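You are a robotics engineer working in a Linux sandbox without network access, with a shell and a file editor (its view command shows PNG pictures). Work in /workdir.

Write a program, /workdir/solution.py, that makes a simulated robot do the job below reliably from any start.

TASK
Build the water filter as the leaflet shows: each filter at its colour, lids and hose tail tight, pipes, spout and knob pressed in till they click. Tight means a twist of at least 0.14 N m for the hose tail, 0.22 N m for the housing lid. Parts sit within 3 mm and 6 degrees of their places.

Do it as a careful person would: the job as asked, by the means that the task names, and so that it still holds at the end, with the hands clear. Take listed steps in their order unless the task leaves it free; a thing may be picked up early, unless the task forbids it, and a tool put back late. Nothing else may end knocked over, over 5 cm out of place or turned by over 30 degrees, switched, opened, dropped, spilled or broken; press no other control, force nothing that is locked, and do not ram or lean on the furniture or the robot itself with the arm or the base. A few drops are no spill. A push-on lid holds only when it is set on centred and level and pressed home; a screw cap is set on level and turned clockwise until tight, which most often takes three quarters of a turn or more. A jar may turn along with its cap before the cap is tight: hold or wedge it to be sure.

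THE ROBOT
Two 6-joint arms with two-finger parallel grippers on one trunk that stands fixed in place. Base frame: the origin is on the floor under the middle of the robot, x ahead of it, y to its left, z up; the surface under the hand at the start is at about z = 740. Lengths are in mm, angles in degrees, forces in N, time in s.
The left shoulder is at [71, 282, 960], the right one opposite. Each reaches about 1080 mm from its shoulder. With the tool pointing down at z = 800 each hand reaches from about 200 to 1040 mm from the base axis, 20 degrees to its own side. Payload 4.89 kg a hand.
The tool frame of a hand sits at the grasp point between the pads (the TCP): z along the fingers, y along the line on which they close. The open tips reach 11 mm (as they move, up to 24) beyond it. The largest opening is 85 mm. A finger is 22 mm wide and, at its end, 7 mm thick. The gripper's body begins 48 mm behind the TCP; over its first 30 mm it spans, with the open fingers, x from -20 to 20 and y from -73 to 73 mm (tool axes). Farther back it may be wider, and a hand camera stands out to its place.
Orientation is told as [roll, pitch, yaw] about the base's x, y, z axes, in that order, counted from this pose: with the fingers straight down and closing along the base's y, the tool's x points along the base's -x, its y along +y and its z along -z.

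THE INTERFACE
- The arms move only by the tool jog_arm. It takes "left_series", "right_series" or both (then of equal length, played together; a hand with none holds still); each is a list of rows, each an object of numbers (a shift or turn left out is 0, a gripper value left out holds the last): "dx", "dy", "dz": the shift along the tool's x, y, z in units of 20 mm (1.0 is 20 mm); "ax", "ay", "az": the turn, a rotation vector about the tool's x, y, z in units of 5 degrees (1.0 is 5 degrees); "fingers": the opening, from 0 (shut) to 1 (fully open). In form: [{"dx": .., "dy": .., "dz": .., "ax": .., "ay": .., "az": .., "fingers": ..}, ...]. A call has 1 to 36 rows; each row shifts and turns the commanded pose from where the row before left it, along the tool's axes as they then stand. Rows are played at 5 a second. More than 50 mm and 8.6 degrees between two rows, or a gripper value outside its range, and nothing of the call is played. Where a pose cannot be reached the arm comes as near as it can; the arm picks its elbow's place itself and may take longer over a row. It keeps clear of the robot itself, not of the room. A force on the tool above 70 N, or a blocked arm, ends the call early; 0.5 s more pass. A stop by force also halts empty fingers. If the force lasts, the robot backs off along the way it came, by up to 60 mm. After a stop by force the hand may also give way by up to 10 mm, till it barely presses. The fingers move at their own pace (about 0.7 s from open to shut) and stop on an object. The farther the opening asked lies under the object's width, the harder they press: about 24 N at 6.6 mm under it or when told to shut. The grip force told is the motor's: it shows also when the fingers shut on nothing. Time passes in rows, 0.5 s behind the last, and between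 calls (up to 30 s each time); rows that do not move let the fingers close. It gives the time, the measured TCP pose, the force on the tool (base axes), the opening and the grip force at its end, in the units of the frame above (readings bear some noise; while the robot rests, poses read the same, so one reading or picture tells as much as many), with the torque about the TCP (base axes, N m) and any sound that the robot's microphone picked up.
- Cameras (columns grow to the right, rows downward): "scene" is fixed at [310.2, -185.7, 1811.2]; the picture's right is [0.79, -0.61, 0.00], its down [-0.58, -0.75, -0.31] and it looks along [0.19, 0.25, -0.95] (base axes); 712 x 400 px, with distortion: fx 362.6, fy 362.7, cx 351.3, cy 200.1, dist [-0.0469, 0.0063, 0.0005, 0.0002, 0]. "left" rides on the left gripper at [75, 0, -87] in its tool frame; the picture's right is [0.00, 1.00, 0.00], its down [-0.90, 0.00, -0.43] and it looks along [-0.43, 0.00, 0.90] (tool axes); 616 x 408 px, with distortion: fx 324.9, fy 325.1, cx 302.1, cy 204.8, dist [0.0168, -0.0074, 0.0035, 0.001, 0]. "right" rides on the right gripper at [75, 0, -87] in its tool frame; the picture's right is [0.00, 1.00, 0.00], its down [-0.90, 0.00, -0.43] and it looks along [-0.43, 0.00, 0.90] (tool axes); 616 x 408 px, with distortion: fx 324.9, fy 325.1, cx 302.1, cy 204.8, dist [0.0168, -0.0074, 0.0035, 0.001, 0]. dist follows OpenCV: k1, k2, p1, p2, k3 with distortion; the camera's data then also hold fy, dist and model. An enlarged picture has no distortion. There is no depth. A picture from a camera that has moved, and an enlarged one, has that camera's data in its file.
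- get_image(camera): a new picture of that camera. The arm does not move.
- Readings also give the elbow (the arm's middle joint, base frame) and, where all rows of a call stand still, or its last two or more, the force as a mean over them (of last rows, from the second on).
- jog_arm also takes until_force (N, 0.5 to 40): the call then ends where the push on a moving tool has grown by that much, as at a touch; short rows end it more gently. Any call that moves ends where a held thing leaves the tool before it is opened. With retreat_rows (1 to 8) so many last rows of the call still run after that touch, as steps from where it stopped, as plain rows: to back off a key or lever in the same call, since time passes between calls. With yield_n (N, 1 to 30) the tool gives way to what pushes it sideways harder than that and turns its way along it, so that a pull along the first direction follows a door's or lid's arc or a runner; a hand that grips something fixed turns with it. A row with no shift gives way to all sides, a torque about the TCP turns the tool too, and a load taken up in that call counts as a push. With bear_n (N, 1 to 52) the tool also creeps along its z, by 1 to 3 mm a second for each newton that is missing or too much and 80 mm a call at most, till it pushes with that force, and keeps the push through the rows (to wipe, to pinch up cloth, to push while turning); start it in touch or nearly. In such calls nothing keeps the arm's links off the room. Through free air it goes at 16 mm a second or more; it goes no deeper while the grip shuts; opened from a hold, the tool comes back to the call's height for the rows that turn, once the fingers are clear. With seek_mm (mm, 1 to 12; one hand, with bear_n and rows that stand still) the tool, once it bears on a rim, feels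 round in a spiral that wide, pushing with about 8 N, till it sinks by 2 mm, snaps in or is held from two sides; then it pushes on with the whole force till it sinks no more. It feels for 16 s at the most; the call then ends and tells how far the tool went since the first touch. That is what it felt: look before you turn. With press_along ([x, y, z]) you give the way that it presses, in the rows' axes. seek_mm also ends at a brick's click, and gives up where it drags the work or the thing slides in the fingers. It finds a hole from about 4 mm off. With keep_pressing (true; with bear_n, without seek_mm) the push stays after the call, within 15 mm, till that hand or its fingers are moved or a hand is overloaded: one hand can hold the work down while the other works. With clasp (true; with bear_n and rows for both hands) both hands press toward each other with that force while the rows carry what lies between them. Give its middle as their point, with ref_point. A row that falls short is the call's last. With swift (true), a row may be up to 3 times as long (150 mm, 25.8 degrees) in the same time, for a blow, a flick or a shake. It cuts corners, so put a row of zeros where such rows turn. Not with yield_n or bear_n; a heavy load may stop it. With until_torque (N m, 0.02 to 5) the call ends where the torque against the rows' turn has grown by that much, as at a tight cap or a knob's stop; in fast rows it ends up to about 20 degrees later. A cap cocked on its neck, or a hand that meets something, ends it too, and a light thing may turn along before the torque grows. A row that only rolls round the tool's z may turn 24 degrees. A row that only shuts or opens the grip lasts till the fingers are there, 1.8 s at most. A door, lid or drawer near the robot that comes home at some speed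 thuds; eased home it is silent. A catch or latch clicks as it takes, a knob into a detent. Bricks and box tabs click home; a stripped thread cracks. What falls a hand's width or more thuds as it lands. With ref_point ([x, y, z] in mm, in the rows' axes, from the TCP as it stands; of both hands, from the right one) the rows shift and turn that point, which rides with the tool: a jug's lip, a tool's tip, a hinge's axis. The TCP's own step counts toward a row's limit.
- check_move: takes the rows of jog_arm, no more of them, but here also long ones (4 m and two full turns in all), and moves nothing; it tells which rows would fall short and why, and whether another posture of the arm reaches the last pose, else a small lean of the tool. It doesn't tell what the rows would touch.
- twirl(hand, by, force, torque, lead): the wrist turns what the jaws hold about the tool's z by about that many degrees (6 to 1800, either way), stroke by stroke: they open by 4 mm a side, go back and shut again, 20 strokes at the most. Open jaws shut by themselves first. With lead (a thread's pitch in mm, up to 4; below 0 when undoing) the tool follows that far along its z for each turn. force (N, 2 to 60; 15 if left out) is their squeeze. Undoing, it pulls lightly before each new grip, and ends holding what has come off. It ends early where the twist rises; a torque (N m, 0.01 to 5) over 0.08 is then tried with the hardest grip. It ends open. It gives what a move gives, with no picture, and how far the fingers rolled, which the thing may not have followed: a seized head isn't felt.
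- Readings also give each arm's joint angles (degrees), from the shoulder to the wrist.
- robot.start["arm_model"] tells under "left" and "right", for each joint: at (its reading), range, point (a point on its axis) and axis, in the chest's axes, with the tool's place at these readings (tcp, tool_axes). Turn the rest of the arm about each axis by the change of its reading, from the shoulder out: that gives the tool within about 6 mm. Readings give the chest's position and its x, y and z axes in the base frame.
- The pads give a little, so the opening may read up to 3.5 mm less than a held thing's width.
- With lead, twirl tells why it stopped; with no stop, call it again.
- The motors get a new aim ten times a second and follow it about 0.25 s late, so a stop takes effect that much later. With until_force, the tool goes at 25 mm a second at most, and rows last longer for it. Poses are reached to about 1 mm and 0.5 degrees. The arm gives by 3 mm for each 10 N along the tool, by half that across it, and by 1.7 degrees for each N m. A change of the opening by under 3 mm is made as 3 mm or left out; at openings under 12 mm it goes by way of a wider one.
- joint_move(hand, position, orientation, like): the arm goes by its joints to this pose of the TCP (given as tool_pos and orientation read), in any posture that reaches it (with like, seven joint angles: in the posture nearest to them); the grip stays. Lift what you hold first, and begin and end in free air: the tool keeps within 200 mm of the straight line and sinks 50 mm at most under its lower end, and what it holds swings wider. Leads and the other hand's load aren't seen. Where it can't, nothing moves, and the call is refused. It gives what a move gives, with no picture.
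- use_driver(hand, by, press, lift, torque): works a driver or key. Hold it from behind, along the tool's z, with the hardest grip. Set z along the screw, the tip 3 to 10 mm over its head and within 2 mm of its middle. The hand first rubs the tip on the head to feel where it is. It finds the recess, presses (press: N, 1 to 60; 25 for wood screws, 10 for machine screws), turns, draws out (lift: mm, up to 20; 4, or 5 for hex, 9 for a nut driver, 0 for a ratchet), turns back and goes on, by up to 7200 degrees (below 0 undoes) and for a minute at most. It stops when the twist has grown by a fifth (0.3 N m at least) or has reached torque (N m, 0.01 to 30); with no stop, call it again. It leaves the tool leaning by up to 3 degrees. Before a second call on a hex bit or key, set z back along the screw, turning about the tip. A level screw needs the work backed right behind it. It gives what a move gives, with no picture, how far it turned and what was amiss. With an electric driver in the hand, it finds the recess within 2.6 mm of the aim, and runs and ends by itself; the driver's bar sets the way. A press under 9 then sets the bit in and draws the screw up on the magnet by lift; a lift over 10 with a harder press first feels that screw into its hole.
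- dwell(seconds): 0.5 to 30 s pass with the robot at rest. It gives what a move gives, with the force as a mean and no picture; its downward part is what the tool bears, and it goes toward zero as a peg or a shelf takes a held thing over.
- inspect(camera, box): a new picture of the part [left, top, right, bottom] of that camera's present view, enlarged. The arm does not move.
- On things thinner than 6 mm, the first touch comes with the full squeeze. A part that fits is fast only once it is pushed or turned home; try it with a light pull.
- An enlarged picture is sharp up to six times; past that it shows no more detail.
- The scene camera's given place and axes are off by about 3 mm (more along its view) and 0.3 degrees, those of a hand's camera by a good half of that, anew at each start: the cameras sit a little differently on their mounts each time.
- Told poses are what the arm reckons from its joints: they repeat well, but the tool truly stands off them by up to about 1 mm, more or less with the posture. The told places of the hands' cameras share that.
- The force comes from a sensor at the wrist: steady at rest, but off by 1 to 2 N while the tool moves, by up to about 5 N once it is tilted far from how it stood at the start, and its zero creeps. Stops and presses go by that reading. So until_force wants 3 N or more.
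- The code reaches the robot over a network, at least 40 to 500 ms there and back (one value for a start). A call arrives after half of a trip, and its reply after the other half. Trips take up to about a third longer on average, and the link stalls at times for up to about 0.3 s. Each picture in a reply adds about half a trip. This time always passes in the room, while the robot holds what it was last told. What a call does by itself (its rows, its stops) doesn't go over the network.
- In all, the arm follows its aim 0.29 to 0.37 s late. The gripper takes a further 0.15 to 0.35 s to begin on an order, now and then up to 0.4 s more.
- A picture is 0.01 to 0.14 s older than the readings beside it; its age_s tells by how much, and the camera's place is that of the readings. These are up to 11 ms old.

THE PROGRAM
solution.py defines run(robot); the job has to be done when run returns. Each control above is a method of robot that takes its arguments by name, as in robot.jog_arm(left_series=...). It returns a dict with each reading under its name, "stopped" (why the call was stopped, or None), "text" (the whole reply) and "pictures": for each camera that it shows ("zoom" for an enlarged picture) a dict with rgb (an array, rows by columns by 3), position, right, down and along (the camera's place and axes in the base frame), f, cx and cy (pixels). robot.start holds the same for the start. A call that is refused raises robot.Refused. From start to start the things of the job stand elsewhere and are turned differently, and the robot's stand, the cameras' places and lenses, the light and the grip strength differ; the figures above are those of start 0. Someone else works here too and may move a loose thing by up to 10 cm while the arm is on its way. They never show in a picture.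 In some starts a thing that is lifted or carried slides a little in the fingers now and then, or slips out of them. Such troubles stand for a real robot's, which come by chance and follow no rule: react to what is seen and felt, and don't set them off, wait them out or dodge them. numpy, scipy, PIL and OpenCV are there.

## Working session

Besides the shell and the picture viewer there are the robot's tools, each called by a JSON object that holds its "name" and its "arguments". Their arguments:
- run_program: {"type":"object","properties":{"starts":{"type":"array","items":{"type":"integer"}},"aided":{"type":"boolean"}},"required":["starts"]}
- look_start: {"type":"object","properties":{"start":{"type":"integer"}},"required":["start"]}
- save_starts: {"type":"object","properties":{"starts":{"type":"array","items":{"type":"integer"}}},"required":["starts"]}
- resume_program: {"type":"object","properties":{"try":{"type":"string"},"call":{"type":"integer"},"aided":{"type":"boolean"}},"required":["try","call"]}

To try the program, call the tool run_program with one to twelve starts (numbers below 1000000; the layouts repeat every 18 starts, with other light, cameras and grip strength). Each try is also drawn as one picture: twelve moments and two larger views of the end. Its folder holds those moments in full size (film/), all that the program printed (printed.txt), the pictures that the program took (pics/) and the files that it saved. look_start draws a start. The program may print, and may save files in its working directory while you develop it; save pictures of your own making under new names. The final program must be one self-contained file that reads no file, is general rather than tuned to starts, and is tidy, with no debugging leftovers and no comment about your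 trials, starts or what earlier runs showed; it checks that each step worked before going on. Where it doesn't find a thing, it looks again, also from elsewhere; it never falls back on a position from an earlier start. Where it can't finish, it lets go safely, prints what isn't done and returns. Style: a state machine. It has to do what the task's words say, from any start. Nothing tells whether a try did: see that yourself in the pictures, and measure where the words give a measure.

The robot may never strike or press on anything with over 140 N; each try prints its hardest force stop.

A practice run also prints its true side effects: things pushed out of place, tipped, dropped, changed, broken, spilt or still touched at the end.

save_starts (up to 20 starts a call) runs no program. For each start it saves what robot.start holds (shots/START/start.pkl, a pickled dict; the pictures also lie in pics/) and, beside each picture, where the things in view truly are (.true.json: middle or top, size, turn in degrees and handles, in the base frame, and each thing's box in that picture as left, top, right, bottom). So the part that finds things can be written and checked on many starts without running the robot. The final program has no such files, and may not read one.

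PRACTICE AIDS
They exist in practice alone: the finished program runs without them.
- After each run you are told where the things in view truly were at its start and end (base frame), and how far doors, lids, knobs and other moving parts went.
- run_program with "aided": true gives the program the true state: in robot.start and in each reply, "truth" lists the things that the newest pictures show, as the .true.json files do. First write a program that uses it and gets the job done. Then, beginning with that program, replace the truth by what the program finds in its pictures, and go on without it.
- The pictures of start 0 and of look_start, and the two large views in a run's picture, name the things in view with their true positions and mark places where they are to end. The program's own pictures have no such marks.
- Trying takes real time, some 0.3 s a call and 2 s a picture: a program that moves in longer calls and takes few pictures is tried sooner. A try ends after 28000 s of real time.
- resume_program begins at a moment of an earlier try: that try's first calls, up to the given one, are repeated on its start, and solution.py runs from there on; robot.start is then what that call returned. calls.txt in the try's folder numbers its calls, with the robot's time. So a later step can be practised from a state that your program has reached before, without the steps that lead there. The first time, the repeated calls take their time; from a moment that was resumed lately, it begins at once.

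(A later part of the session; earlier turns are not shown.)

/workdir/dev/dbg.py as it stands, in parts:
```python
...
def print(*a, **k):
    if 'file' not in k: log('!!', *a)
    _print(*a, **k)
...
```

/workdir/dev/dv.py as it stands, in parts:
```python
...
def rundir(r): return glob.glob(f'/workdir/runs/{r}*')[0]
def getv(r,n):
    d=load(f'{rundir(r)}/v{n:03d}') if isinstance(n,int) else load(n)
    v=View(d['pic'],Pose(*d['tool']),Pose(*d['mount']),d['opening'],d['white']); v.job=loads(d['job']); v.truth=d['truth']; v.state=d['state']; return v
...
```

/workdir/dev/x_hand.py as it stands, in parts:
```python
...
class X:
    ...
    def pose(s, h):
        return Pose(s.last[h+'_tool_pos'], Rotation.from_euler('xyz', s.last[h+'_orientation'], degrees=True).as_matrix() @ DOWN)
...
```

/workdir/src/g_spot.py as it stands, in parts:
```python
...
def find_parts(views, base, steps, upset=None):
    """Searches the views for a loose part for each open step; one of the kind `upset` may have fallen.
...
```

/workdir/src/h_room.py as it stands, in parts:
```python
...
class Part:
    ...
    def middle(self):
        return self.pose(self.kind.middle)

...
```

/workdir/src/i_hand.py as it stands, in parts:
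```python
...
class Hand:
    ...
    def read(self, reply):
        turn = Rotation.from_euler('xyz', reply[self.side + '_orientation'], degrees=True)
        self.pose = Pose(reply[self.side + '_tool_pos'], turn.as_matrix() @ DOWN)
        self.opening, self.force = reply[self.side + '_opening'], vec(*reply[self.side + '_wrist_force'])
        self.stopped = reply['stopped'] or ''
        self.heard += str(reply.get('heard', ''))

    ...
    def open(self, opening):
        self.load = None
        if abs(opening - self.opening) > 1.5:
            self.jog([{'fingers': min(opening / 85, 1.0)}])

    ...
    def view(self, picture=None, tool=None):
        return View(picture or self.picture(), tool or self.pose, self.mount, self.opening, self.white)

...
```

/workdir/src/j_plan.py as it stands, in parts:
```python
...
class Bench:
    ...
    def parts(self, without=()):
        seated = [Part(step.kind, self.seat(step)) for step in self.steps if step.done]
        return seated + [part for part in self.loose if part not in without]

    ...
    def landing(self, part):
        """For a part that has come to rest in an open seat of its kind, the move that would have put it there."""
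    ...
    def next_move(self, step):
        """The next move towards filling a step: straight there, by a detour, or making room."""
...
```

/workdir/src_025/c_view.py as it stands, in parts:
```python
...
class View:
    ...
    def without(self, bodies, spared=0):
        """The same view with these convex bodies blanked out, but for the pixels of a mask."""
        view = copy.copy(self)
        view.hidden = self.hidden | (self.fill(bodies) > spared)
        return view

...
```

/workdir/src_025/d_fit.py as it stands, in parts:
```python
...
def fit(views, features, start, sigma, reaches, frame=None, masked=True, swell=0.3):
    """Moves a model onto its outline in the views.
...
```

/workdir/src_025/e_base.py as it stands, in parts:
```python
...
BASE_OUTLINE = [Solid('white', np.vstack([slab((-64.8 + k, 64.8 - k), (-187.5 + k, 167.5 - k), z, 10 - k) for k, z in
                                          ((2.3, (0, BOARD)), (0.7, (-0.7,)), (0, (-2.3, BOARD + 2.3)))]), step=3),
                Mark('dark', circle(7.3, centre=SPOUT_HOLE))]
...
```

```bash
cd /workdir; cat src/k_job.py
```

```text
# ---------------------------------------------------------------- the job

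SEARCH_POSES = [(0, (505, 0, 1143)), (0, (600, 200, 1143)), (1, (505, -200, 1143)), (1, (400, 0, 1143))]
LOOKOUTS = [(0, 0, 60), (0, -165, 150), (0, 20, 400), (0, -165, 430), (1, -165, -130), (1, -40, -300), (1, -165, -370)]
CLOSER_LOOKS = [(-90, -130), (-90, 130), (50, 0), (-170, 0)]       # round the place of a mishap
LOOKOUT_HEIGHT = 316
PATIENCE = 24           # moves and troubles that one step may take


def distance(a, b):
    return np.linalg.norm(a.p - b.p)


def angle_between(a, b):
    return np.linalg.norm(swing(a.z, b.z))


class Job:
    """The state machine. Each state is a method that returns the next state."""

    def __init__(self, robot):
        self.robot = robot
        self.hands = [Hand(robot, 'left'), Hand(robot, 'right')]
        self.bench = Bench(self.hands)
        self.hand, self.move = self.hands[0], None
        self.surveys, self.attempts, self.tries = 0, 0, 0
        self.doubted, self.found, self.finished = None, None, False
        self.mishap, self.examined = None, []       # where a part went astray, and such places looked at closely

    def run(self):
        state = self.find_base
        while state:
            state = self.advance(state)

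    def advance(self, state):
        try:
            following = state()
        except (Trouble, self.robot.Refused) as trouble:
            print(f'Trouble: {trouble}.')
            self.attempts += 1
            following = self.recover
        if self.finished:
            return None
        return self.finish if self.attempts > PATIENCE else following

    @property
    def step(self):
        return next((step for step in self.bench.steps if not step.done), None)

    def use(self, hand):
        """Sends the other hand home."""
        self.park(self.bench.partner(hand))
        self.hand = hand
        return hand

    def travel(self, hand, goal):
        hand.travel(self.bench.room(hand, beside=self.bench.partner(hand).pose), goal)

    def park(self, hand):
        if distance(hand.pose, hand.home) > 10:
            self.travel(hand, hand.home)

    # ---- looking

    def find_base(self):
        for hand in self.hands:
            hand.open(85)
            hand.move(hand.pose.at_height(max(hand.pose.p[2], 1080)), 46)
        for index, point in SEARCH_POSES:
            hand, other = self.hands[index], self.hands[1 - index]
            other.move(other.home, 46)
            hand.move(tool_pose(point), 46)
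            picture = hand.picture()
            hand.mount = find_mount([picture, self.robot.start['pictures'][hand.side]])[0]
            view = hand.view(picture)
            base, share = spot_base(view, 774)
            if share > 0.7:
                self.bench.base, hand.white = base, base_white(view, base)
                self.bench.steps = leaflet_steps(read_labels(hand.view(picture), base))
                return self.survey
        print('Not done: the whole job, as the base of the filter was not found.')
        return None

    def lookouts(self):
        """The hands and their poses from which to look over the bench, a little elsewhere each time."""
        shift = 35 * bearing(140 * self.surveys) * (self.surveys > 0) + EZ * LOOKOUT_HEIGHT
        spots = list(LOOKOUTS)
        if self.mishap:
            x, y, _ = self.bench.base.inv()(self.mishap.middle)
            spots += [(int(y + dy < 0), x + dx, np.clip(y + dy, -490, 540)) for dx, dy in CLOSER_LOOKS]
        spots.sort(key=lambda spot: (self.hands[spot[0]] is not self.hand, abs(spot[2])))
        return [(self.hands[index], tool_pose(self.bench.base(vec(x, y, 0) + shift))) for index, x, y in spots]

    def survey(self):
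        bench, shots = self.bench, []
        if self.mishap:
            self.examined.append(self.mishap)
        for hand, goal in self.lookouts():
            if hand.route(bench.room(hand), hand.home, goal, 85):
                self.use(hand).open(85)
                self.travel(hand, goal)
                shots.append((hand, hand.picture(), hand.pose))
        if not self.surveys:
            for hand in self.hands:
                own = [shot[1:] for shot in shots if shot[0] is hand]
                hand.mount = find_mount([picture for picture, _ in own])[0]
            hand.white = base_white(hand.view(*own[0]), bench.base)
        self.surveys += 1
        views = [hand.view(picture, tool) for hand, picture, tool in shots]
        built = [body for part in bench.parts(bench.loose) for body in part.bodies]
        base, share = fit([view.without(built) for view in views], BASE_OUTLINE, bench.base,
                          (5, 5, 3, 0, 0, 2), (5, 3, 2, 1.5))
        if share > 0.5:
            bench.base = base
        bench.loose, suspects = find_parts(views, bench.base, bench.steps, self.mishap and self.mishap.kind)
        for part in suspects:
            if all(np.linalg.norm(part.middle - other.middle) > 100 for other in self.examined):
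                self.mishap = part
                return self.survey
        return self.plan

    def gauge(self, view, *others):
        """Measures how the held part sits in the fingers."""
        hand = self.hand
        kind, held = hand.load.kind, hand.held
        pads = hand.pose((0, 0, tip_reach(hand.width) - 6))
        if self.move.site or others:
            pose, share = fit([view, *others], kind.outline, held.pose, (2, 0.3, 2, 4, 4, 2),
                              (9, 6, 4, 2.5, 1.5, 1), Pose(pads, hand.pose.R))
        elif kind in TUBES:
            pose, share = fit([view], kind.in_hand, held.pose, (0.5, 0.3, 2.5, 0.4, 2, 0), (9, 6, 4, 2.5, 1.5, 1),
                              Pose(pads, held.pose.R), masked=False, swell=0)
        else:
            sigma = (2, 2, 2, 5, 5, 0) if kind is SEAL else (0.5, 0.2, 3, 0.3, 0.02 * kind.size, 0.3)
            pose, share = fit([view], kind.in_hand, held.pose, sigma, (6, 4, 2.5, 1.5, 1), Pose(pads, hand.pose.R))
        if share > 0.4:
            hand.load = Part(kind, hand.pose.inv() * pose)
        return share

    def find_seat(self, view):
        """Measures the base afresh, with the camera that also sees the held part."""
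        bench, goal = self.bench, self.move.goal
        view = view.without([body for part in bench.parts() + [self.hand.held] for body in part.bodies])
        frame = Pose((*goal.p[:2], bench.base.p[2]))
        base, share = fit([view], BASE_OUTLINE, bench.base, (2, 2, 0.3, 0, 0, 0.5), (4, 2.5, 1.5, 1), frame)
        if share > 0.4:
            self.move.goal, bench.base = base * bench.base.inv() * goal, base
        return share

    # ---- taking a part

    def plan(self):
        if not self.step:
            return self.finish
        self.attempts += 1
        kind, self.tries = self.step.kind, 0
        for part in self.bench.loose:
            if part.kind is kind and (kind.torque or not kind.clicks and part.pose is not self.found):
                self.move = self.bench.landing(part)
                if self.move:
                    return self.approach if kind.torque else self.inspect
        self.move = self.bench.next_move(self.step)
        return self.approach if self.move else self.dislodge

    def inspect(self):
        """Goes to look at a part that fell into its seat."""
        move = self.move
        self.use(move.hand).open(move.opening)
        self.travel(move.hand, (move.goal.raised(move.drop) * move.grasp).backed(STANDOFF))
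        self.bench.loose.remove(move.part)
        return self.check

    def dislodge(self):
        """Drags a part that the fingers can't get round into the open."""
        kind = self.step.kind
        parts = sorted((part for part in self.bench.loose if part.kind is kind), key=self.bench.in_the_way)
        way = parts and self.bench.drag(parts[-1])
        if not way:
            raise Trouble(f'no {kind.name} is in sight and in reach')
        hand, tool, shift = way
        self.mishap = parts[-1]
        self.use(hand).shut()
        self.travel(hand, tool.raised(30))
        if hand.feel(tool.raised(-10), 3):
            hand.follow(hand.between(hand.pose, hand.pose.moved(shift), 3), bear_n=3)
        hand.move(tool.moved(shift).raised(STANDOFF))
        return self.survey

    def approach(self):
        move, bench = self.move, self.bench
        hand, part = self.use(move.hand), move.part
        bench.failed.append((hand, part.pose * move.grasp))
        hand.open(move.opening)
        self.travel(hand, (part.pose * move.grasp).backed(STANDOFF))
        if part.kind in TUBES:
            return self.grasp
        pose, score = sight(hand.view(), bench.base, part)
        if score < 0.7:
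            if self.doubted and np.linalg.norm(self.doubted.middle - part.middle) < 6:
                return self.grasp
            self.doubted = part
            raise Trouble(f'the {part.kind.name} is not where it was')
        shift, part.pose = distance(pose, part.pose), pose
        return self.plan if shift > 6 else self.grasp

    def take(self, hand, move, tool):
        """Goes in from the standoff and shuts the fingers on a part."""
        kind = move.part.kind
        hand.move(tool.backed(STANDOFF - 15))
        if hand.feel(tool.backed(5 * move.gropes), 6, 5):
            raise Trouble(f'the fingers met something on their way to the {kind.name}')
        if move.gropes:
            hand.feel(tool.raised(-3), 4, 1.5)
        hand.shut()
        if not max(move.width - 5, move.width / 2) < hand.opening < move.width + 5.5:
            raise Trouble(f'the {kind.name} was missed')
        error = hand.pose.inv() * tool
        along_pads = Pose(error.p * (1, 0, 1), rot(rotvec(error.R) * EY))
        hand.load, hand.width = Part(kind, along_pads * move.grasp.inv()), hand.opening

    def grasp(self):
        hand, move = self.hand, self.move
        kind = move.part.kind
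        self.take(hand, move, move.part.pose * move.grasp)
        self.bench.failed.pop()
        self.bench.loose.remove(move.part)
        if move.landed:
            return self.lower
        hand.move(hand.pose.raised(kind.lift), 10)
        if kind not in TUBES or move.site:
            self.gauge(hand.view())
        return self.carry

    def hand_over(self):
        """The other hand takes the offered tube by its bend."""
        giver, move = self.hand, self.move
        taker = move.onward.hand
        taker.open(move.onward.opening)
        self.travel(taker, (giver.held.pose * move.onward.grasp).backed(STANDOFF))
        self.gauge(giver.view(), taker.view())
        self.take(taker, move.onward, giver.held.pose * move.onward.grasp)
        giver.open(move.opening)
        self.hand, self.move = taker, move.onward
        giver.move(giver.pose.backed(STANDOFF), 15)
        self.gauge(taker.view(), giver.view())
        self.park(giver)
        return self.carry

    # ---- putting it in place

    def bring(self, pose):
        """The tool's pose that brings the held part to a pose."""
        return pose * self.hand.load.pose.inv()

    def gap(self):
        return self.hand.held.pose.p[2] - self.move.goal.p[2]

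    def carry(self):
        self.travel(self.hand, self.bring(self.move.lookout))
        return self.hand_over if self.move.onward else self.aim

    def aim(self):
        hand, move = self.hand, self.move
        for _ in range(0 if move.undoing and move.part.kind in TUBES else 3):
            view = hand.view()
            self.gauge(view)
            if move.step:
                self.find_seat(view)
            if distance(hand.held.pose, move.lookout) < 3:
                break
            hand.move(self.bring(move.lookout), 5)
        if self.tries > 2:
            raise Trouble(f'the {move.part.kind.name} does not go in')
        if move.lookout.p[2] > move.hover.p[2]:
            hand.move(self.bring(move.hover.at_height(move.lookout.p[2])), 15)
        hand.move(self.bring(move.hover), 12)
        return self.lower

    def lower(self):
        hand, move = self.hand, self.move
        kind = move.part.kind
        hand.heard = ''
        hand.feel(self.bring(move.goal.raised(move.drop or -4)), 5)
        allowed = move.drop + (kind.proud if move.step else 4)
        if self.gap() > allowed and move.step:
            hand.jog(STILL, bear_n=8, seek_mm=4, press_along=(hand.pose.R.T @ -EZ).tolist())
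            if self.gap() > allowed:
                return self.retry
        if move.step and kind.clicks:
            return self.press
        if move.step and kind.torque:
            return self.screw
        return self.release

    def retry(self):
        """Lifts a part that did not go in, to aim it again."""
        hand, move = self.hand, self.move
        hand.move(hand.pose.raised(max(move.lookout.p[2] - hand.held.pose.p[2], 5)), 10)
        hand.move(self.bring(move.lookout), 15)
        self.tries += 1
        return self.aim

    def press(self):
        hand = self.hand
        for force in (20, 28, 36):
            if 'snap' in hand.heard or 'click' in hand.heard:
                return self.release
            hand.feel(hand.pose.raised(-3 - 0.65 * force), force, 1.5)
        return self.release if 'snap' in hand.heard or 'click' in hand.heard else self.retry

    def screw(self):
        hand, move = self.hand, self.move
        kind, gap = move.part.kind, self.gap()
        square = Pose(move.goal.p + EZ * gap) * kind.grasp(lean_and_yaw(hand.pose.R)[1], 0)[0]
        if angle_between(hand.pose, square) > 2 or distance(hand.pose, square) > 3:
            hand.open(move.opening)
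            hand.move(square, 5)
            hand.shut()
        hand.load = None
        hand.jog(STILL, bear_n=8)
        hand.jog([{'az': 2.0}] * 12, bear_n=8, until_torque=kind.torque)
        for _ in range(4):
            hand.read(self.robot.twirl(hand=hand.side, by=480, force=25, torque=kind.torque, lead=kind.lead))
            if 'torque asked' in hand.stopped:
                hand.tare = hand.force
                return self.release
        raise Trouble(f'the {kind.name} does not get tight')

    def release(self):
        hand, move = self.hand, self.move
        hand.relax()
        hand.open(move.opening)
        hand.move(hand.pose.backed(STANDOFF), 15)
        if move.step:
            return self.check
        self.bench.loose.append(Part(move.part.kind, move.goal))
        if move.undoing or move.site:
            self.mishap = self.bench.loose[-1]
            return self.survey
        return self.plan

    def check(self):
        """Looks whether the part sits in its place."""
        move = self.move
        kind = move.part.kind
        if kind not in TUBES:
            self.found, share = seated(self.hand.view(), kind, move.goal)
            if share < kind.contrast:
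                raise Trouble(f'the {kind.name} is not seen in its place')
            high = self.found.p[2] - move.goal.p[2] > kind.slack
            if high and kind is SEAL and self.tries < 5:
                return self.tamp
            if high and kind is not SEAL:
                print(f'The {kind.name} stands too high; setting it in again.')
                self.bench.loose.append(Part(kind, self.found))
                return self.plan
        move.step.done, self.attempts, self.mishap, self.examined = True, 0, None, []
        return self.plan

    def tamp(self):
        """Wipes the high side of a seal off the housing's rim with one finger, and pushes it down the neck."""
        hand, move = self.hand, self.move
        self.tries += 1
        out = -unit(self.found.z * (1, 1, 0))
        tools = [tool_pose(move.goal.p + EZ * (tip_reach(54) + 24) - 5 * out, heading(out) + turn) for turn in (90, -90)]
        above = min(filter(hand.arm.solve, tools), key=lambda tool: abs(hand.arm.solve(tool)[0]))
        hand.open(54)
        hand.move(above.raised(12))
        hand.feel(above.raised(-22), 4, 2)
        hand.follow(hand.between(hand.pose, hand.pose.moved(3.5 * out), 0.5), bear_n=5)
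        hand.feel(hand.pose.at_height(above.p[2] - 22), 8)
        hand.open(60)
        hand.move(above.raised(STANDOFF - 22), 15)
        return self.check

    # ---- when something goes wrong, and at the end

    def recover(self):
        """Puts a held part back where it came from, or lets go and draws back; then looks again."""
        hand, move = self.hand, self.move
        if move:
            self.examined, self.mishap = [], Part(move.part.kind, hand.pose * move.grasp.inv())
        other = self.bench.partner(hand)
        if move and move.onward and distance(other.pose, other.home) > 10:
            other.open(move.onward.opening)
            other.move(other.pose.backed(STANDOFF), 15)
            self.park(other)
        if hand.load and not move.undoing:
            self.move, self.tries = move.undone(), 0
            return self.carry
        self.let_go()
        return self.survey

    def let_go(self):
        hand = self.hand
        if hand.load:
            lowest = hand.held.spheres[:, 2].min()
            hand.feel(hand.pose.raised(self.bench.base.p[2] + TABLE - lowest), 5, 5)
        hand.open(min(hand.opening + 14, 85))
        if self.bench.base and hand.pose.p[2] < self.bench.base.p[2] + 200:
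            hand.move(hand.pose.backed(STANDOFF), 15)

    def finish(self):
        self.finished = True
        if self.step:
            self.let_go()
        for hand in self.hands if self.bench.base else ():
            self.park(hand)
        return None


def run(robot):
    job = Job(robot)
    job.run()
    for step in job.bench.steps:
        if not step.done:
            print(f'Not done: {step.kind.name}.')
```

```bash
cd /workdir; cat src/g_spot.py; cat dev/u3.py; cat dev/dv.py; ls runs/027_start353 | tail -8
```

```text
# ---------------------------------------------------------------- finding loose parts

SEARCH_AREA = (-255, 300), (-616, 628)
BASE_BODY = box_points((-65, 65), (-187.5, 167.5), (BOARD, 0))
RACK_BODY = box_points((38, 71), (-400, -220), (BOARD, 22))
WALL_FOOT = box_points((-300, 350), (-640, -598), (TABLE,))
RAIL_SITES = [(-165, -188), (-165, -272), (-150, 165)]
RAIL_TOP = BOARD + 8.75
VOXEL = 4.0
SURE, FAINT = 0.75, 0.65        # the least rating of a part that counts as found, and of a fallen one


def ramp(x, zero, one):
    return np.clip((x - zero) / (one - zero), 0, 1)


def beyond(points, area):
    """By how much points lie outside a rectangle, along x and y."""
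    low, high = np.transpose(area)
    return points[..., :2] - np.clip(points[..., :2], low, high)


def within(points, area):
    return ~beyond(points, area).any(-1)


def floor_height(points, kind=None):
    """Height of what lies under points of the base's frame."""
    z = np.where(within(points, BOARD_AREA), BOARD, TABLE)
    z = np.where(within(points, ((-65, 65), (-187, 167))), 0.0, z)
    for x, y in RAIL_SITES if kind is SEAL else ():
        z = np.where(within(points, ((x - 16, x + 16), (y - 12, y + 12))), RAIL_TOP, z)
    return z


def ridges(view, radii):
    """For each pixel, from 0 to 1, how much it looks like the middle of a rod with one of these radii in pixels."""
    slopes = [cv2.Sobel(cv2.GaussianBlur(view.log, (0, 0), 0.6), -1, *order) / 8 for order in ((1, 0), (0, 1))]
    best = np.zeros(view.size[::-1], np.float32)
    for angle in range(0, 180, 15):
        (x, y, _), line = bearing(angle), np.zeros((9, 9), np.float32)
        cv2.line(line, (round(4 - 4 * y), round(4 + 4 * x)), (round(4 + 4 * y), round(4 - 4 * x)), 1.0)
        across, along = (np.linalg.norm(a * slopes[0] + b * slopes[1], axis=2) for a, b in ((x, y), (-y, x)))
        edge = cv2.filter2D(np.clip((across - along) / 0.08, -1, 1).astype(np.float32), -1, line / line.sum())
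        for radius in radii:
            best = np.maximum(best, np.minimum(*(ndimage.shift(edge, (r * y, r * x), order=1) for r in (-radius, radius))))
    return best


def evidence(view, base, colour):
    """For each pixel, from 0 to 1, how well it agrees with a part's colour."""
    red, green, blue = cv2.split(cv2.GaussianBlur(view.log, (0, 0), 0.7))
    a, b = red - green, green - blue
    neutral = np.abs(a) + np.abs(b)
    if colour == 'rod':
        radii = 4.3 * view.f[0] / (view.camera.p[2] - base.p[2] + vec(50, -70))
        return ridges(view, radii) * ramp(neutral, 0.7, 0.35).astype(np.float32)
    if colour in ('clear', 'grey'):
        wood = view.fill([base(rectangle(*BOARD_AREA, BOARD))]) > view.fill([base(BASE_BODY)])
        if colour == 'clear':
            return np.where(wood, ramp(a + b, 0.48, 0.3), ramp(a + b, -0.03, -0.11)).astype(np.float32)
        return (ramp(neutral, 0.25, 0.1) * ramp(green, -1.3, -1) * ramp(a + b, -0.12, -0.05)
                * np.where(wood, 1, ramp(green, -0.3, -0.5))).astype(np.float32)
    return {'yellow': lambda: ramp(b, 0.47, 0.65) * ramp(a, 0.55, 0.45),
            'green': lambda: ramp(a, -0.2, -0.4) * ramp(b, 0.1, 0.25),
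            'red': lambda: ramp(a, 0.5, 0.68) * ramp(b - a / 2, 0.15, 0.05),
            'orange': lambda: ramp(a, 0.35, 0.46) * ramp(b, 0.2, 0.3) * ramp(b, 0.8, 0.65),
            'blue': lambda: ramp(a + b, -0.25, -0.45) * ramp(b, -0.12, -0.25),
            'black': lambda: ramp(green, -0.8, -1.0) * ramp(neutral, 0.4, 0.25)}[colour]()


def agreement(views, maps, kind, pose, shifts=np.zeros((1, 3)), outline=None):
    """How well the colour fills a part's outline and ends at it, for the pose moved by each shift."""
    total, count = np.zeros((2, 2, len(shifts)))
    centre = pose.moved(shifts.mean(0))
    for view, colour in zip(views, maps):
        if not view.inside(view.project(centre(kind.middle)), -20):
            continue
        eye = centre.inv()(view.camera.p)
        points, along, out = (outline or kind.silhouette).edges(eye)
        if not len(points):
            continue
        points, along, out = (a[::len(points) // 40 + 1] for a in (points, along, out))
        normal = np.cross(along, points - eye)
        normal *= np.sign((normal * out).sum(1, keepdims=True)) / np.linalg.norm(normal, axis=1, keepdims=True)
        thin = isinstance(kind.silhouette, Tube)
        inner = points - out if thin else np.r_[points - 3 * normal, (points + kind.middle)[::2] / 2]
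        for k, probes in enumerate((inner, points + 4 * normal)):
            pixels = view.project(pose(probes) + shifts[:, None])
            weight = view.shows(pixels) * view.scale(centre.p) / len(probes)
            total[k] += (sample(colour, pixels) * weight).sum(1)
            count[k] += weight.sum(1)
    return (total[0] / (count[0] + 0.08)) - 0.8 * (total[1] + 0.03) / (count[1] + 0.06)


def settle(views, base, kind, pose, reaches):
    """Fits a resting part; it may be tipped only where it lies across an edge."""
    middle = pose(kind.middle)
    feet = base.inv()(np.r_[middle + circle(kind.radius, 0, 8), pose([(0, 0, 0), (0, 0, kind.height)])])
    level = np.ptp(floor_height(feet)) == 0
    start = [pose]
    if not level and pose.tilt < 45 and kind.height < 2 * kind.radius:
        over = base.R[:, :2] @ beyond(base.inv()(middle), np.add(BOARD_AREA, (kind.radius / 2, -kind.radius / 2)))
        if over.any() and pose.tilt < 5:
            tipped = Pose(middle * (1, 1, 0) + EZ * (base.p[2] + BOARD - 2), rot(np.cross(EZ, unit(over)), 17) @ pose.R)
            start.append(tipped.moved((middle - tipped(kind.middle)) * (1, 1, 0)))
    fits = []
    for guess in start:
        give = 0.1 if level or guess.tilt < 1 else 4
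        sigma = 6, 6, 0.6 + give / 2, give, give, 12 * (guess.tilt > 45 or kind.symmetry > 15)
        fits.append(fit(views, kind.outline, guess, sigma, reaches, Pose(middle)))
    return max(fits, key=lambda found: found[1])


def spot(views, base, kind, wanted):
    """Searches the views for up to `wanted` parts of a kind that rest on a level face."""
    maps = [evidence(view, base, kind.colour) for view in views]
    to_base, guesses = base.inv(), []
    for way in range(3):
        rests = [Pose(R=base.R) * rest for rest in kind.rests() if round(rest.tilt / 90) == way]
        if not rests:
            continue
        cells = np.zeros((220, 320), np.uint8)
        for view, colour in zip(views, maps):
            scale = view.f[0] / (view.camera.p[2] - base.p[2])
            thick = not isinstance(kind.silhouette, Tube)
            body = cv2.blur(colour * (view.hidden == 0), (int(scale * (10 if thick else 56)) + 1,) * 2)
            pixels = np.argwhere(body[::2, ::2] > (0.6 if thick else 0.07))[:, ::-1] * 2
            if len(pixels):
                points = to_base(view.on_plane(pixels, base.p[2] + BOARD + rests[0](kind.middle)[2]))
                keep = within(points, SEARCH_AREA)
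                cells[tuple(np.round((points[keep, :2] + (400, 640)) / 4).astype(int).T)] = 1
        labels, count = ndimage.label(cv2.dilate(cells, np.ones((2, 2), np.uint8)))
        for number in range(1, count + 1):
            seeds = np.argwhere(labels == number) * 4.0 - (400, 640)
            if kind.radius > 18 and kind is not SEAL:
                seeds = seeds[seeds.sum(1) % 8 == 0]
            if not 4 < len(seeds) < 3000:
                continue
            seeds = base(np.c_[seeds, floor_height(seeds, kind)])
            for rest in rests:
                scores = agreement(views, maps, kind, rest, seeds)
                best = np.argsort(-scores)
                for _ in range(wanted):
                    if len(best) and scores[best[0]] > 0.25:
                        guesses.append((scores[best[0]], rest.moved(seeds[best[0]])))
                        best = best[np.linalg.norm(seeds[best] - seeds[best[0]], axis=1) > 1.6 * kind.radius]
    guesses.sort(key=lambda guess: -guess[0])
    found = []
    while guesses and len(found) < wanted:
        first = guesses[0][1](kind.middle)
        close = [np.linalg.norm(pose(kind.middle) - first) < 0.8 * kind.size for _, pose in guesses]
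        rivals = {}
        for (score, pose), is_close in zip(guesses, close):
            if is_close and score > guesses[0][0] - 0.25:
                side = 45 < pose.tilt < 135 and pose.z @ guesses[0][1].z > 0
                rivals.setdefault((round(pose.tilt / 90), side), pose)
        rated = []
        for (way, _), pose in rivals.items():
            pose, share = settle(views, base, kind, pose, (5, 4, 3, 2, 1.5))
            rated.append((rating(views, maps, kind, pose, share) - (0, 0.02, 0.1)[way], pose))
        score, pose = max(rated, key=lambda entry: entry[0])
        if score > SURE:
            found.append((pose, score))
            views = [view.without([pose(body) for body in kind.bodies]) for view in views]
        else:
            pose = guesses[0][1]
        guesses = [(s, p) for s, p in guesses
                   if np.linalg.norm(p(kind.middle) - pose(kind.middle)) > 1.6 * kind.radius and
                   np.linalg.norm(p(kind.middle) - first) > 1.0]
    return found


def rating(views, maps, kind, pose, share):
    """How sure it is that a part is there, from its colour and the share of its outline that was found."""
    fill = agreement(views, maps, kind, pose)[0]
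    if kind not in TUBES:
        return fill + share / 2
    return 0.68 * ((fill + min(fill, agreement(views, maps, kind, pose, outline=kind.hook)[0])) / 2 + share)


def climb(support, kind, count):
    """Poses at which a part's shape best fills a volume, found by random steps from random beginnings."""
    if isinstance(kind.silhouette, Tube):
        points = kind.silhouette.points[::5]
        weights = 1 + 0.7 * (points[:, 0] < -1) * (kind in TUBES)
    else:
        out = kind.skin - kind.middle
        out /= np.linalg.norm(out, axis=1, keepdims=True)
        points, weights = np.r_[kind.skin - 4 * out, kind.skin + 8 * out], np.repeat((1, -0.7), len(out))
    apply = lambda R, v: np.einsum('nij,nj->ni', R, v)
    rate = lambda p, R: ndimage.map_coordinates(support, (np.einsum('nij,kj->ink', R, points) + p.T[..., None]) / VOXEL,
                                                order=1) @ weights
    dice, pivot = np.random.default_rng(0), EZ * kind.middle[2]
    peaks = np.argwhere(support > 0.1)
    if len(peaks) < 5:
        return []
    odds = support[tuple(peaks.T)].astype(float) ** 3
    R = Rotation.random(100000, random_state=0).as_matrix()
    p = dice.choice(peaks, len(R), p=odds / odds.sum()) * VOXEL - apply(R, dice.choice(points[weights > 0], len(R)))
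    score = rate(p, R)
    for size in np.geomspace(3000, 150, 250).astype(int):
        keep = np.argsort(-score)[:size]
        p, R, score = p[keep], R[keep], score[keep]
        turn, shift = dice.normal(0, 1, (2, size, 3)) * dice.choice((0.5, 1, 2.5, 6), (size, 1))
        leap = dice.random(size) < 0.35
        turn[leap], shift[leap] = dice.normal(0, 1, (2, leap.sum(), 1)) * [[120 * EZ], [20 * EZ]]
        turn = Rotation.from_rotvec(turn, degrees=True).as_matrix()
        turn[leap & (dice.random(size) < 0.3)] *= (1, -1, -1)
        q, S = p + apply(R, pivot + shift - turn @ pivot), R @ turn
        new = rate(q, S)
        better = new > score
        p[better], R[better], score[better] = q[better], S[better], new[better]
    poses, marks = [], points if kind in TUBES else vec(-30, 30)[:, None] * EZ + pivot
    for k in np.argsort(-score):
        pose = Pose(p[k], R[k])
        if all(np.linalg.norm(pose(marks) - other(marks), axis=1).mean() > 10 for other in poses):
            poses.append(pose)
    return poses[:count]


def laid_flat(base, kind, pose):
    """The nearest pose in which a bent tube lies flat on what is under its middle."""
    middle, normal = pose(kind.middle), pose.R[:, 1]
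    pose = about(middle, rot(swing(normal, EZ * math.copysign(1, normal[2])))) * pose
    return pose.at_height(base.p[2] + floor_height(base.inv()(middle)) + kind.lying[0])


def spot_fallen(views, base, kind, others, guesses):
    """Searches the views for a part that may rest at any angle, on or against others. Gives its pose and rating."""
    maps = [evidence(view, base, kind.colour) for view in views]
    rim = rectangle(*BOARD_AREA)
    ledges = [box_points((-6, 6), (-6, 6), (TABLE, BOARD)) + ends[:, None] for ends in np.stack([rim, np.roll(rim, 1, 0)], 1)]
    ledges = [base(ledge.reshape(-1, 3)) for ledge in ledges + [WALL_FOOT]] if kind in TUBES else []

    def without_others(view, colour):
        """Blanks out the other parts: wholly if they have the colour sought, else but for what lies over them."""
        view, spared = view.without(ledges), cv2.dilate(colour, np.ones((5, 5))) > 0.5
        for part in others:
            alike = part.kind.colour == kind.colour or cv2.mean(colour, view.fill(part.bodies))[0] > 0.6
            view = view.without(part.bodies, 0 if alike else spared)
        return view

    views = [without_others(view, colour) for view, colour in zip(views, maps)]
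    corner, far = np.transpose([*SEARCH_AREA, (TABLE, 200 if kind in TUBES else 160)])
    cells = np.indices(((far - corner) / VOXEL).astype(int)).transpose(1, 2, 3, 0) * VOXEL + corner
    total, count, points = 0, 1, base(cells)
    for view, colour in zip(views, maps):
        pixels = view.project(points)
        seen = view.shows(pixels)
        total, count = total + sample(cv2.GaussianBlur(colour, (0, 0), 0.9), pixels) * seen, count + seen
    free = (cells[..., 2] > floor_height(cells) - 6) & ~within(cells, ((150 if kind in TUBES else 200, FAR), (-400, 340)))
    support = (total / count * free) ** 1.5
    poses = [base * pose.moved(corner) for pose in climb(support, kind, 4)]
    if kind not in TUBES:
        poses = [pose * about(kind.middle, rot(EZ, roll) @ rot(EX, flip)) for pose in poses[:2] for flip in (0, 180)
                 for roll in ((0, 30, 60) if kind is HOUSING else (0,))]

    def refine(pose, give=1.0):
        sigma = 4, 4, 5 * give, 7 * give, 7 * give, 7
        pose, share = fit(views, kind.outline, pose, sigma, (6, 4, 3, 2, 1.5, 1.2), Pose(pose(kind.middle)))
        return pose, rating(views, maps, kind, pose, share) + 0.04 * (give < 1)

    rated, dice = [refine(pose) for pose in poses + guesses], np.random.default_rng(0)
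    for turn in range(28 if kind in TUBES else 20):
        best = max(rated, key=lambda entry: entry[1])[0]
        if turn < 20:
            nudge = rot(dice.normal(0, 900 / kind.size, 3).clip(-15, 15))
            rated.append(refine(best * about(dice.choice(kind.skin), nudge)))
        else:
            rated.append(refine(laid_flat(base, kind, best).moved(dice.normal(0, 6, 3) * (1, 1, 0)), 0.1))
    pose, rated = max(rated, key=lambda entry: entry[1])
    return pose * about(kind.middle, rot(EX, 180 * (kind is SEAL and pose.tilt > 90))), rated


def sight(view, base, part):
    """Looks closely at a loose part. Gives its pose and how sure that is."""
    kind = part.kind
    pose, share = settle([view], base, kind, part.pose, (5, 3, 2, 1.5, 1))
    return pose, rating([view], [evidence(view, base, kind.colour)], kind, pose, share)


def seated(view, kind, seat):
    """Fits a part that was put in its seat. A seal may hang askew there, and the filter hides its far side."""
    guesses, sigma = [seat], (0.6, 0.6, 6, 2, 2, 0)
    if kind is SEAL:
        view, sigma = view.without([seat(drum((21.5, 12), (21.5, 24)))]), (1, 1, 3, 5, 5, 0)
        guesses += [Pose(seat.p + 7 * EZ, rot(bearing(a), 16) @ seat.R) for a in range(0, 360, 60)]
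    return max((fit([view], kind.outline, guess, sigma, (5, 4, 2.5, 1.5, 1)) for guess in guesses),
               key=lambda found: found[1])


def spot_racked(views, base, kind, wanted):
    """Looks for up to `wanted` bent tubes that stand in their holes of the rack."""
    above, found = Tube(None, np.r_[[EZ * 45], kind.silhouette.line[1:]], kind.silhouette.radius), []
    for hole in RACK_HOLES[3:] if kind is SPOUT else RACK_HOLES[:3]:
        guess = base * Pose(hole, rot(EY, -0.7))
        pose, share = fit(views, [above], guess, (0.3, 0.3, 0.2, 0.15, 0.05, 2), (4, 3, 2, 1.2), Pose(guess(EZ * 22)))
        if share > 0.35:
            found.append((pose, share + 0.5))
    return sorted(found, key=lambda entry: -entry[1])[:wanted]


def find_parts(views, base, steps, upset=None):
    """Searches the views for a loose part for each open step; one of the kind `upset` may have fallen.

    Gives the parts found, and the guesses at fallen parts that deserve a closer look."""
    built = [Part(step.kind, base * step.seat) for step in steps if step.done]
    wanted = [step.kind for step in steps if not step.done]
    fixed = [base(label(y, -2)) for y in STATIONS] + [base(drum((7, 0), (7, 13), centre=c)) for c in (STUD, SHAFT)]
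    views = [view.without(fixed) for view in views]
    kinds = [kind for kind in (*FILTERS, LID, KNOB, TAIL, SEAL, CUP, HOUSING, *TUBES) if kind in wanted]
    ratings, suspects = {}, []
    for kind in kinds:
        rest = [view.without([body for part in built + list(ratings) if kind not in TUBES or part.kind not in TUBES
                              for body in part.bodies]) for view in views]
        for pose, rated in (spot_racked if kind in TUBES else spot)(rest, base, kind, wanted.count(kind)):
            ratings[Part(kind, pose)] = rated
    for kind in kinds:
        own = [part for part in ratings if part.kind is kind]
        weakest = min(own, key=ratings.get) if len(own) == wanted.count(kind) else None
        if kind is upset or not weakest:
            seats = [base * step.seat for step in steps if step.kind is kind and not step.done]
            pose, rated = spot_fallen(views, base, kind, built + [part for part in ratings if part is not weakest], seats)
            if rated > (ratings[weakest] + 0.08 if weakest else FAINT):
                ratings.pop(weakest, None)
                ratings[Part(kind, pose)] = rated
            if not weakest and 0.55 < rated < 1:
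                suspects.append(Part(kind, pose))
    return list(ratings), suspects


def read_labels(view, base):
    """The filters in the order that the colours of the base's labels ask for."""
    pixels = [view.project(base(trace(label(y, 4), 2)[0])) for y in STATIONS]
    match = {kind: [sample(evidence(view, base, kind.colour), spots).mean() for spots in pixels] for kind in FILTERS}
    return max(itertools.permutations(FILTERS), key=lambda order: sum(match[kind][k] for k, kind in enumerate(order)))
exec(open('/workdir/dev/dv.py').read())
# re-run the finder on the pictures of the survey that began at call n
def survey_views(run,n):
    d=rundir(run); ns=sorted(int(os.path.basename(f)[1:4]) for f in glob.glob(d+'/s*.pkl'))
    end=min(k for k in ns if k>n); vs=[getv(None,f) for f in sorted(glob.glob(d+'/v*.pkl')) if n<int(f[-7:-4])<=end]
    f=glob.glob(f'{d}/s{end:03d}_*.pkl')[0]; return vs, loads(pickle.load(open(f,'rb'))[2])
_f=spot_fallen
def spot_fallen(views,base,kind,*a):
    p,r=_f(views,base,kind,*a); tt=[np.round(p(kind.middle)-t['centre']) for v in views for t in v.truth or [] if t['name']==TN.get(kind.name,kind.name)]
    mm=[evidence(v,base,kind.colour) for v in views]; print("  ",kind.name,round(r,2),kind in TUBES and (agreement(views,mm,kind,p).round(2),agreement(views,mm,kind,p,outline=kind.hook).round(2)),base.inv()(p(kind.middle)).round(),round(p.tilt),min(tt,key=np.linalg.norm) if tt else ''); return p,r
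if __name__=='__main__':
  for a in sys.argv[1:]:
    run,_,pick=a.partition(':'); d=rundir(run); ns=sorted(int(os.path.basename(f)[1:4]) for f in glob.glob(d+'/s*_survey.pkl'))[1:]
    for n in eval(f'ns[{pick.replace("-",":")}]' if '-' in pick else 'ns'):
        vs,j=survey_views(run,n)
        if len(vs)<3: continue
        print(run,n,len(vs)); j0=vs[0].job
        find_parts(vs,j.bench.base,j.bench.steps,j0.mishap and j0.mishap.kind)
exec(open('/workdir/dev/lib.py').read())
import io,time
KINDS = {k.name: k for k in (*FILTERS, LID, KNOB, TAIL, SEAL, CUP, HOUSING, PIPE, SPOUT)}
TN = {'housing': 'filter housing', 'lid': 'housing lid', 'knob': 'flow knob', 'seal': 'housing seal'}
def loads(b, robot=None):
    class Up(pickle.Unpickler):
        def persistent_load(s, k): return KINDS[k[1]] if k[0] == 'kind' else robot if k[0] == 'robot' else globals()[k[1]]
    return Up(io.BytesIO(b)).load()
def rundir(r): return glob.glob(f'/workdir/runs/{r}*')[0]
def getv(r,n):
    d=load(f'{rundir(r)}/v{n:03d}') if isinstance(n,int) else load(n)
    v=View(d['pic'],Pose(*d['tool']),Pose(*d['mount']),d['opening'],d['white']); v.job=loads(d['job']); v.truth=d['truth']; v.state=d['state']; return v
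def allv(r): return [(int(f[-7:-4]),getv(r,f)) for f in sorted(glob.glob(f'{rundir(r)}/v*.pkl'))]
def crop(v,items,size=None,px=400,gain=1.25):
    """items: [(pose, features, colour)]"""
    pts=np.vstack([v.project(p(f.edges(p.inv()(v.camera.p))[0])) for p,fs,c in items[:1] for f in fs])
    c=(pts.min(0)+pts.max(0))/2; half=size/2 if size else np.ptp(pts,axis=0).max()*0.62+6; k=px/2/half
    M=np.array([[k,0,px/2-k*c[0]],[0,k,px/2-k*c[1]]]); im=cv2.warpAffine(v.rgb,M,(px,px),flags=cv2.INTER_CUBIC)*gain
    for p,fs,col in items:
        if col is None: continue
        for f in fs:
            q=f.edges(p.inv()(v.camera.p))[0]
            if len(q):
                for u in v.project(p(q))@M[:,:2].T+M[:,2]:
                    x,y=int(round(u[0])),int(round(u[1]))
                    if 0<=x<px-1 and 0<=y<px-1: im[y:y+2,x:x+2]=col
    return np.ascontiguousarray(im[::-1,::-1])
def tag(im,t): cv2.putText(im,str(t),(4,16),0,.5,(255,255,0),1); return im
CY,MG=(0,255,255),(255,0,255)
v174.pkl
v178.pkl
v180.pkl
v182.pkl
v184.pkl
v186.pkl
v188.pkl
v190.pkl
```

```bash
cd /workdir; ls runs/027_start353 | grep -E 's1[5-9]|v1[6-9]'; cat > dev/t353.py <<'E'
exec(open('/workdir/dev/dv.py').read())
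import resource
d=rundir('027_start353')
vs=[getv(None,f) for f in sorted(glob.glob(d+'/v*.pkl')) if 165<int(f[-7:-4])<=190]
j=vs[-1].job; bench=j.bench
print(len(vs), j.mishap.kind.name)
t=time.time()
built = [body for part in bench.parts(bench.loose) for body in part.bodies]
base, share = fit([view.without(built) for view in vs], BASE_OUTLINE, bench.base,(5, 5, 3, 0, 0, 2), (5, 3, 2, 1.5))
print(share, time.time()-t)
loose,sus=find_parts(vs,base,bench.steps,j.mishap.kind)
print(time.time()-t, resource.getrusage(0).ru_maxrss/1e3,'MB')
for p in loose: print(p.kind.name,p.middle.round(),round(p.pose.tilt))
print(sus)
bench.base,bench.loose=base,loose
step=j.step
print(step.kind.name)
for part in loose:
    if part.kind is step.kind: print(bench.landing(part), time.time()-t)
m=bench.next_move(step); print(m, time.time()-t, resource.getrusage(0).ru_maxrss/1e3,'MB')
E
timeout 500 python dev/t353.py; cat dev/mk.sh; cat dev/mki.sh; ls dev
```

```text
s150_carry.pkl
s151_aim.pkl
s153_lower.pkl
s154_release.pkl
s156_approach.pkl
s156_plan.pkl
s159_grasp.pkl
s163_recover.pkl
s165_survey.pkl
v168.pkl
v170.pkl
v172.pkl
v174.pkl
v178.pkl
v180.pkl
v182.pkl
v184.pkl
v186.pkl
v188.pkl
v190.pkl
11 housing
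0.913913067628697 0.2287273406982422
24.828388690948486 1345.236 MB
sediment filter [758. 247. 797.] 0
carbon filter [696. 272. 798.] 0
mineral filter [850. 272. 797.] 0
lid [ 655. -388.  768.] 0
lid [ 760. -230.  768.] 0
lid [ 760. -330.  768.] 0
seal [ 665. -168.  760.] 0
seal [ 665. -252.  760.] 0
seal [680. 185. 760.] 0
housing [691.   2. 802.] 0
link pipe [ 860. -221.  832.] 1
link pipe [ 860. -266.  832.] 1
link pipe [ 860. -313.  832.] 1
spout [ 849. -359.  845.] 1
[]
housing
None 24.829608917236328
<__main__.Move object at 0x7f57e5baecf0> 26.222447156906128 1345.236 MB
#!/bin/bash
# usage: mk.sh [python snippet] [resume pkl]
cd /workdir; cat src/*.py dev/dbg.py > solution.py; echo "$1" >> solution.py
if [ -n "$2" ]; then echo "RESUME='$(base64 -w0 $2)'" >> solution.py; fi
python3 -c "import ast;ast.parse(open('solution.py').read())"
#!/bin/bash
# usage: mki.sh "SEED=..;DROPS={..};OTHER=.." [resume pkl]
cd /workdir; dev/mk.sh "$(cat dev/inject.py)
$1" $2
all0.png
all1.png
base.py
c1.py
cal0.json
dbg.py
drop.py
ds.py
dv.py
e1.py
e2.py
e3.py
e4.py
e5.py
e6.py
e7.py
e8.py
e9.py
ed.py
fallen.py
g1.py
g2.py
g3.py
g4.py
inject.py
k.py
l.py
lay.py
lib.py
m1.py
m2.py
m3.py
m4.py
m5.py
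m6.py
m7.py
m8.py
mk.sh
mki.sh
mont.py
p1.py
p10.py
p11.py
p12.py
p13.py
p14.py
p2.py
p3.py
p4.py
p5.py
p6.py
p7.py
p8.py
p9.py
p9b.py
p9c.py
rand0.txt
s1.py
s2.py
s3.py
s4.py
s5.py
s6.py
sum.py
t1.py
t10.py
t11.py
t2.py
t3.py
t353.py
t4.py
t5.py
t6.py
t7.py
t8.py
t9.py
u1.py
u2.py
u3.py
u4.py
u5.py
u6.py
v.png
v1.png
x_hand.py
x_ops.py
```

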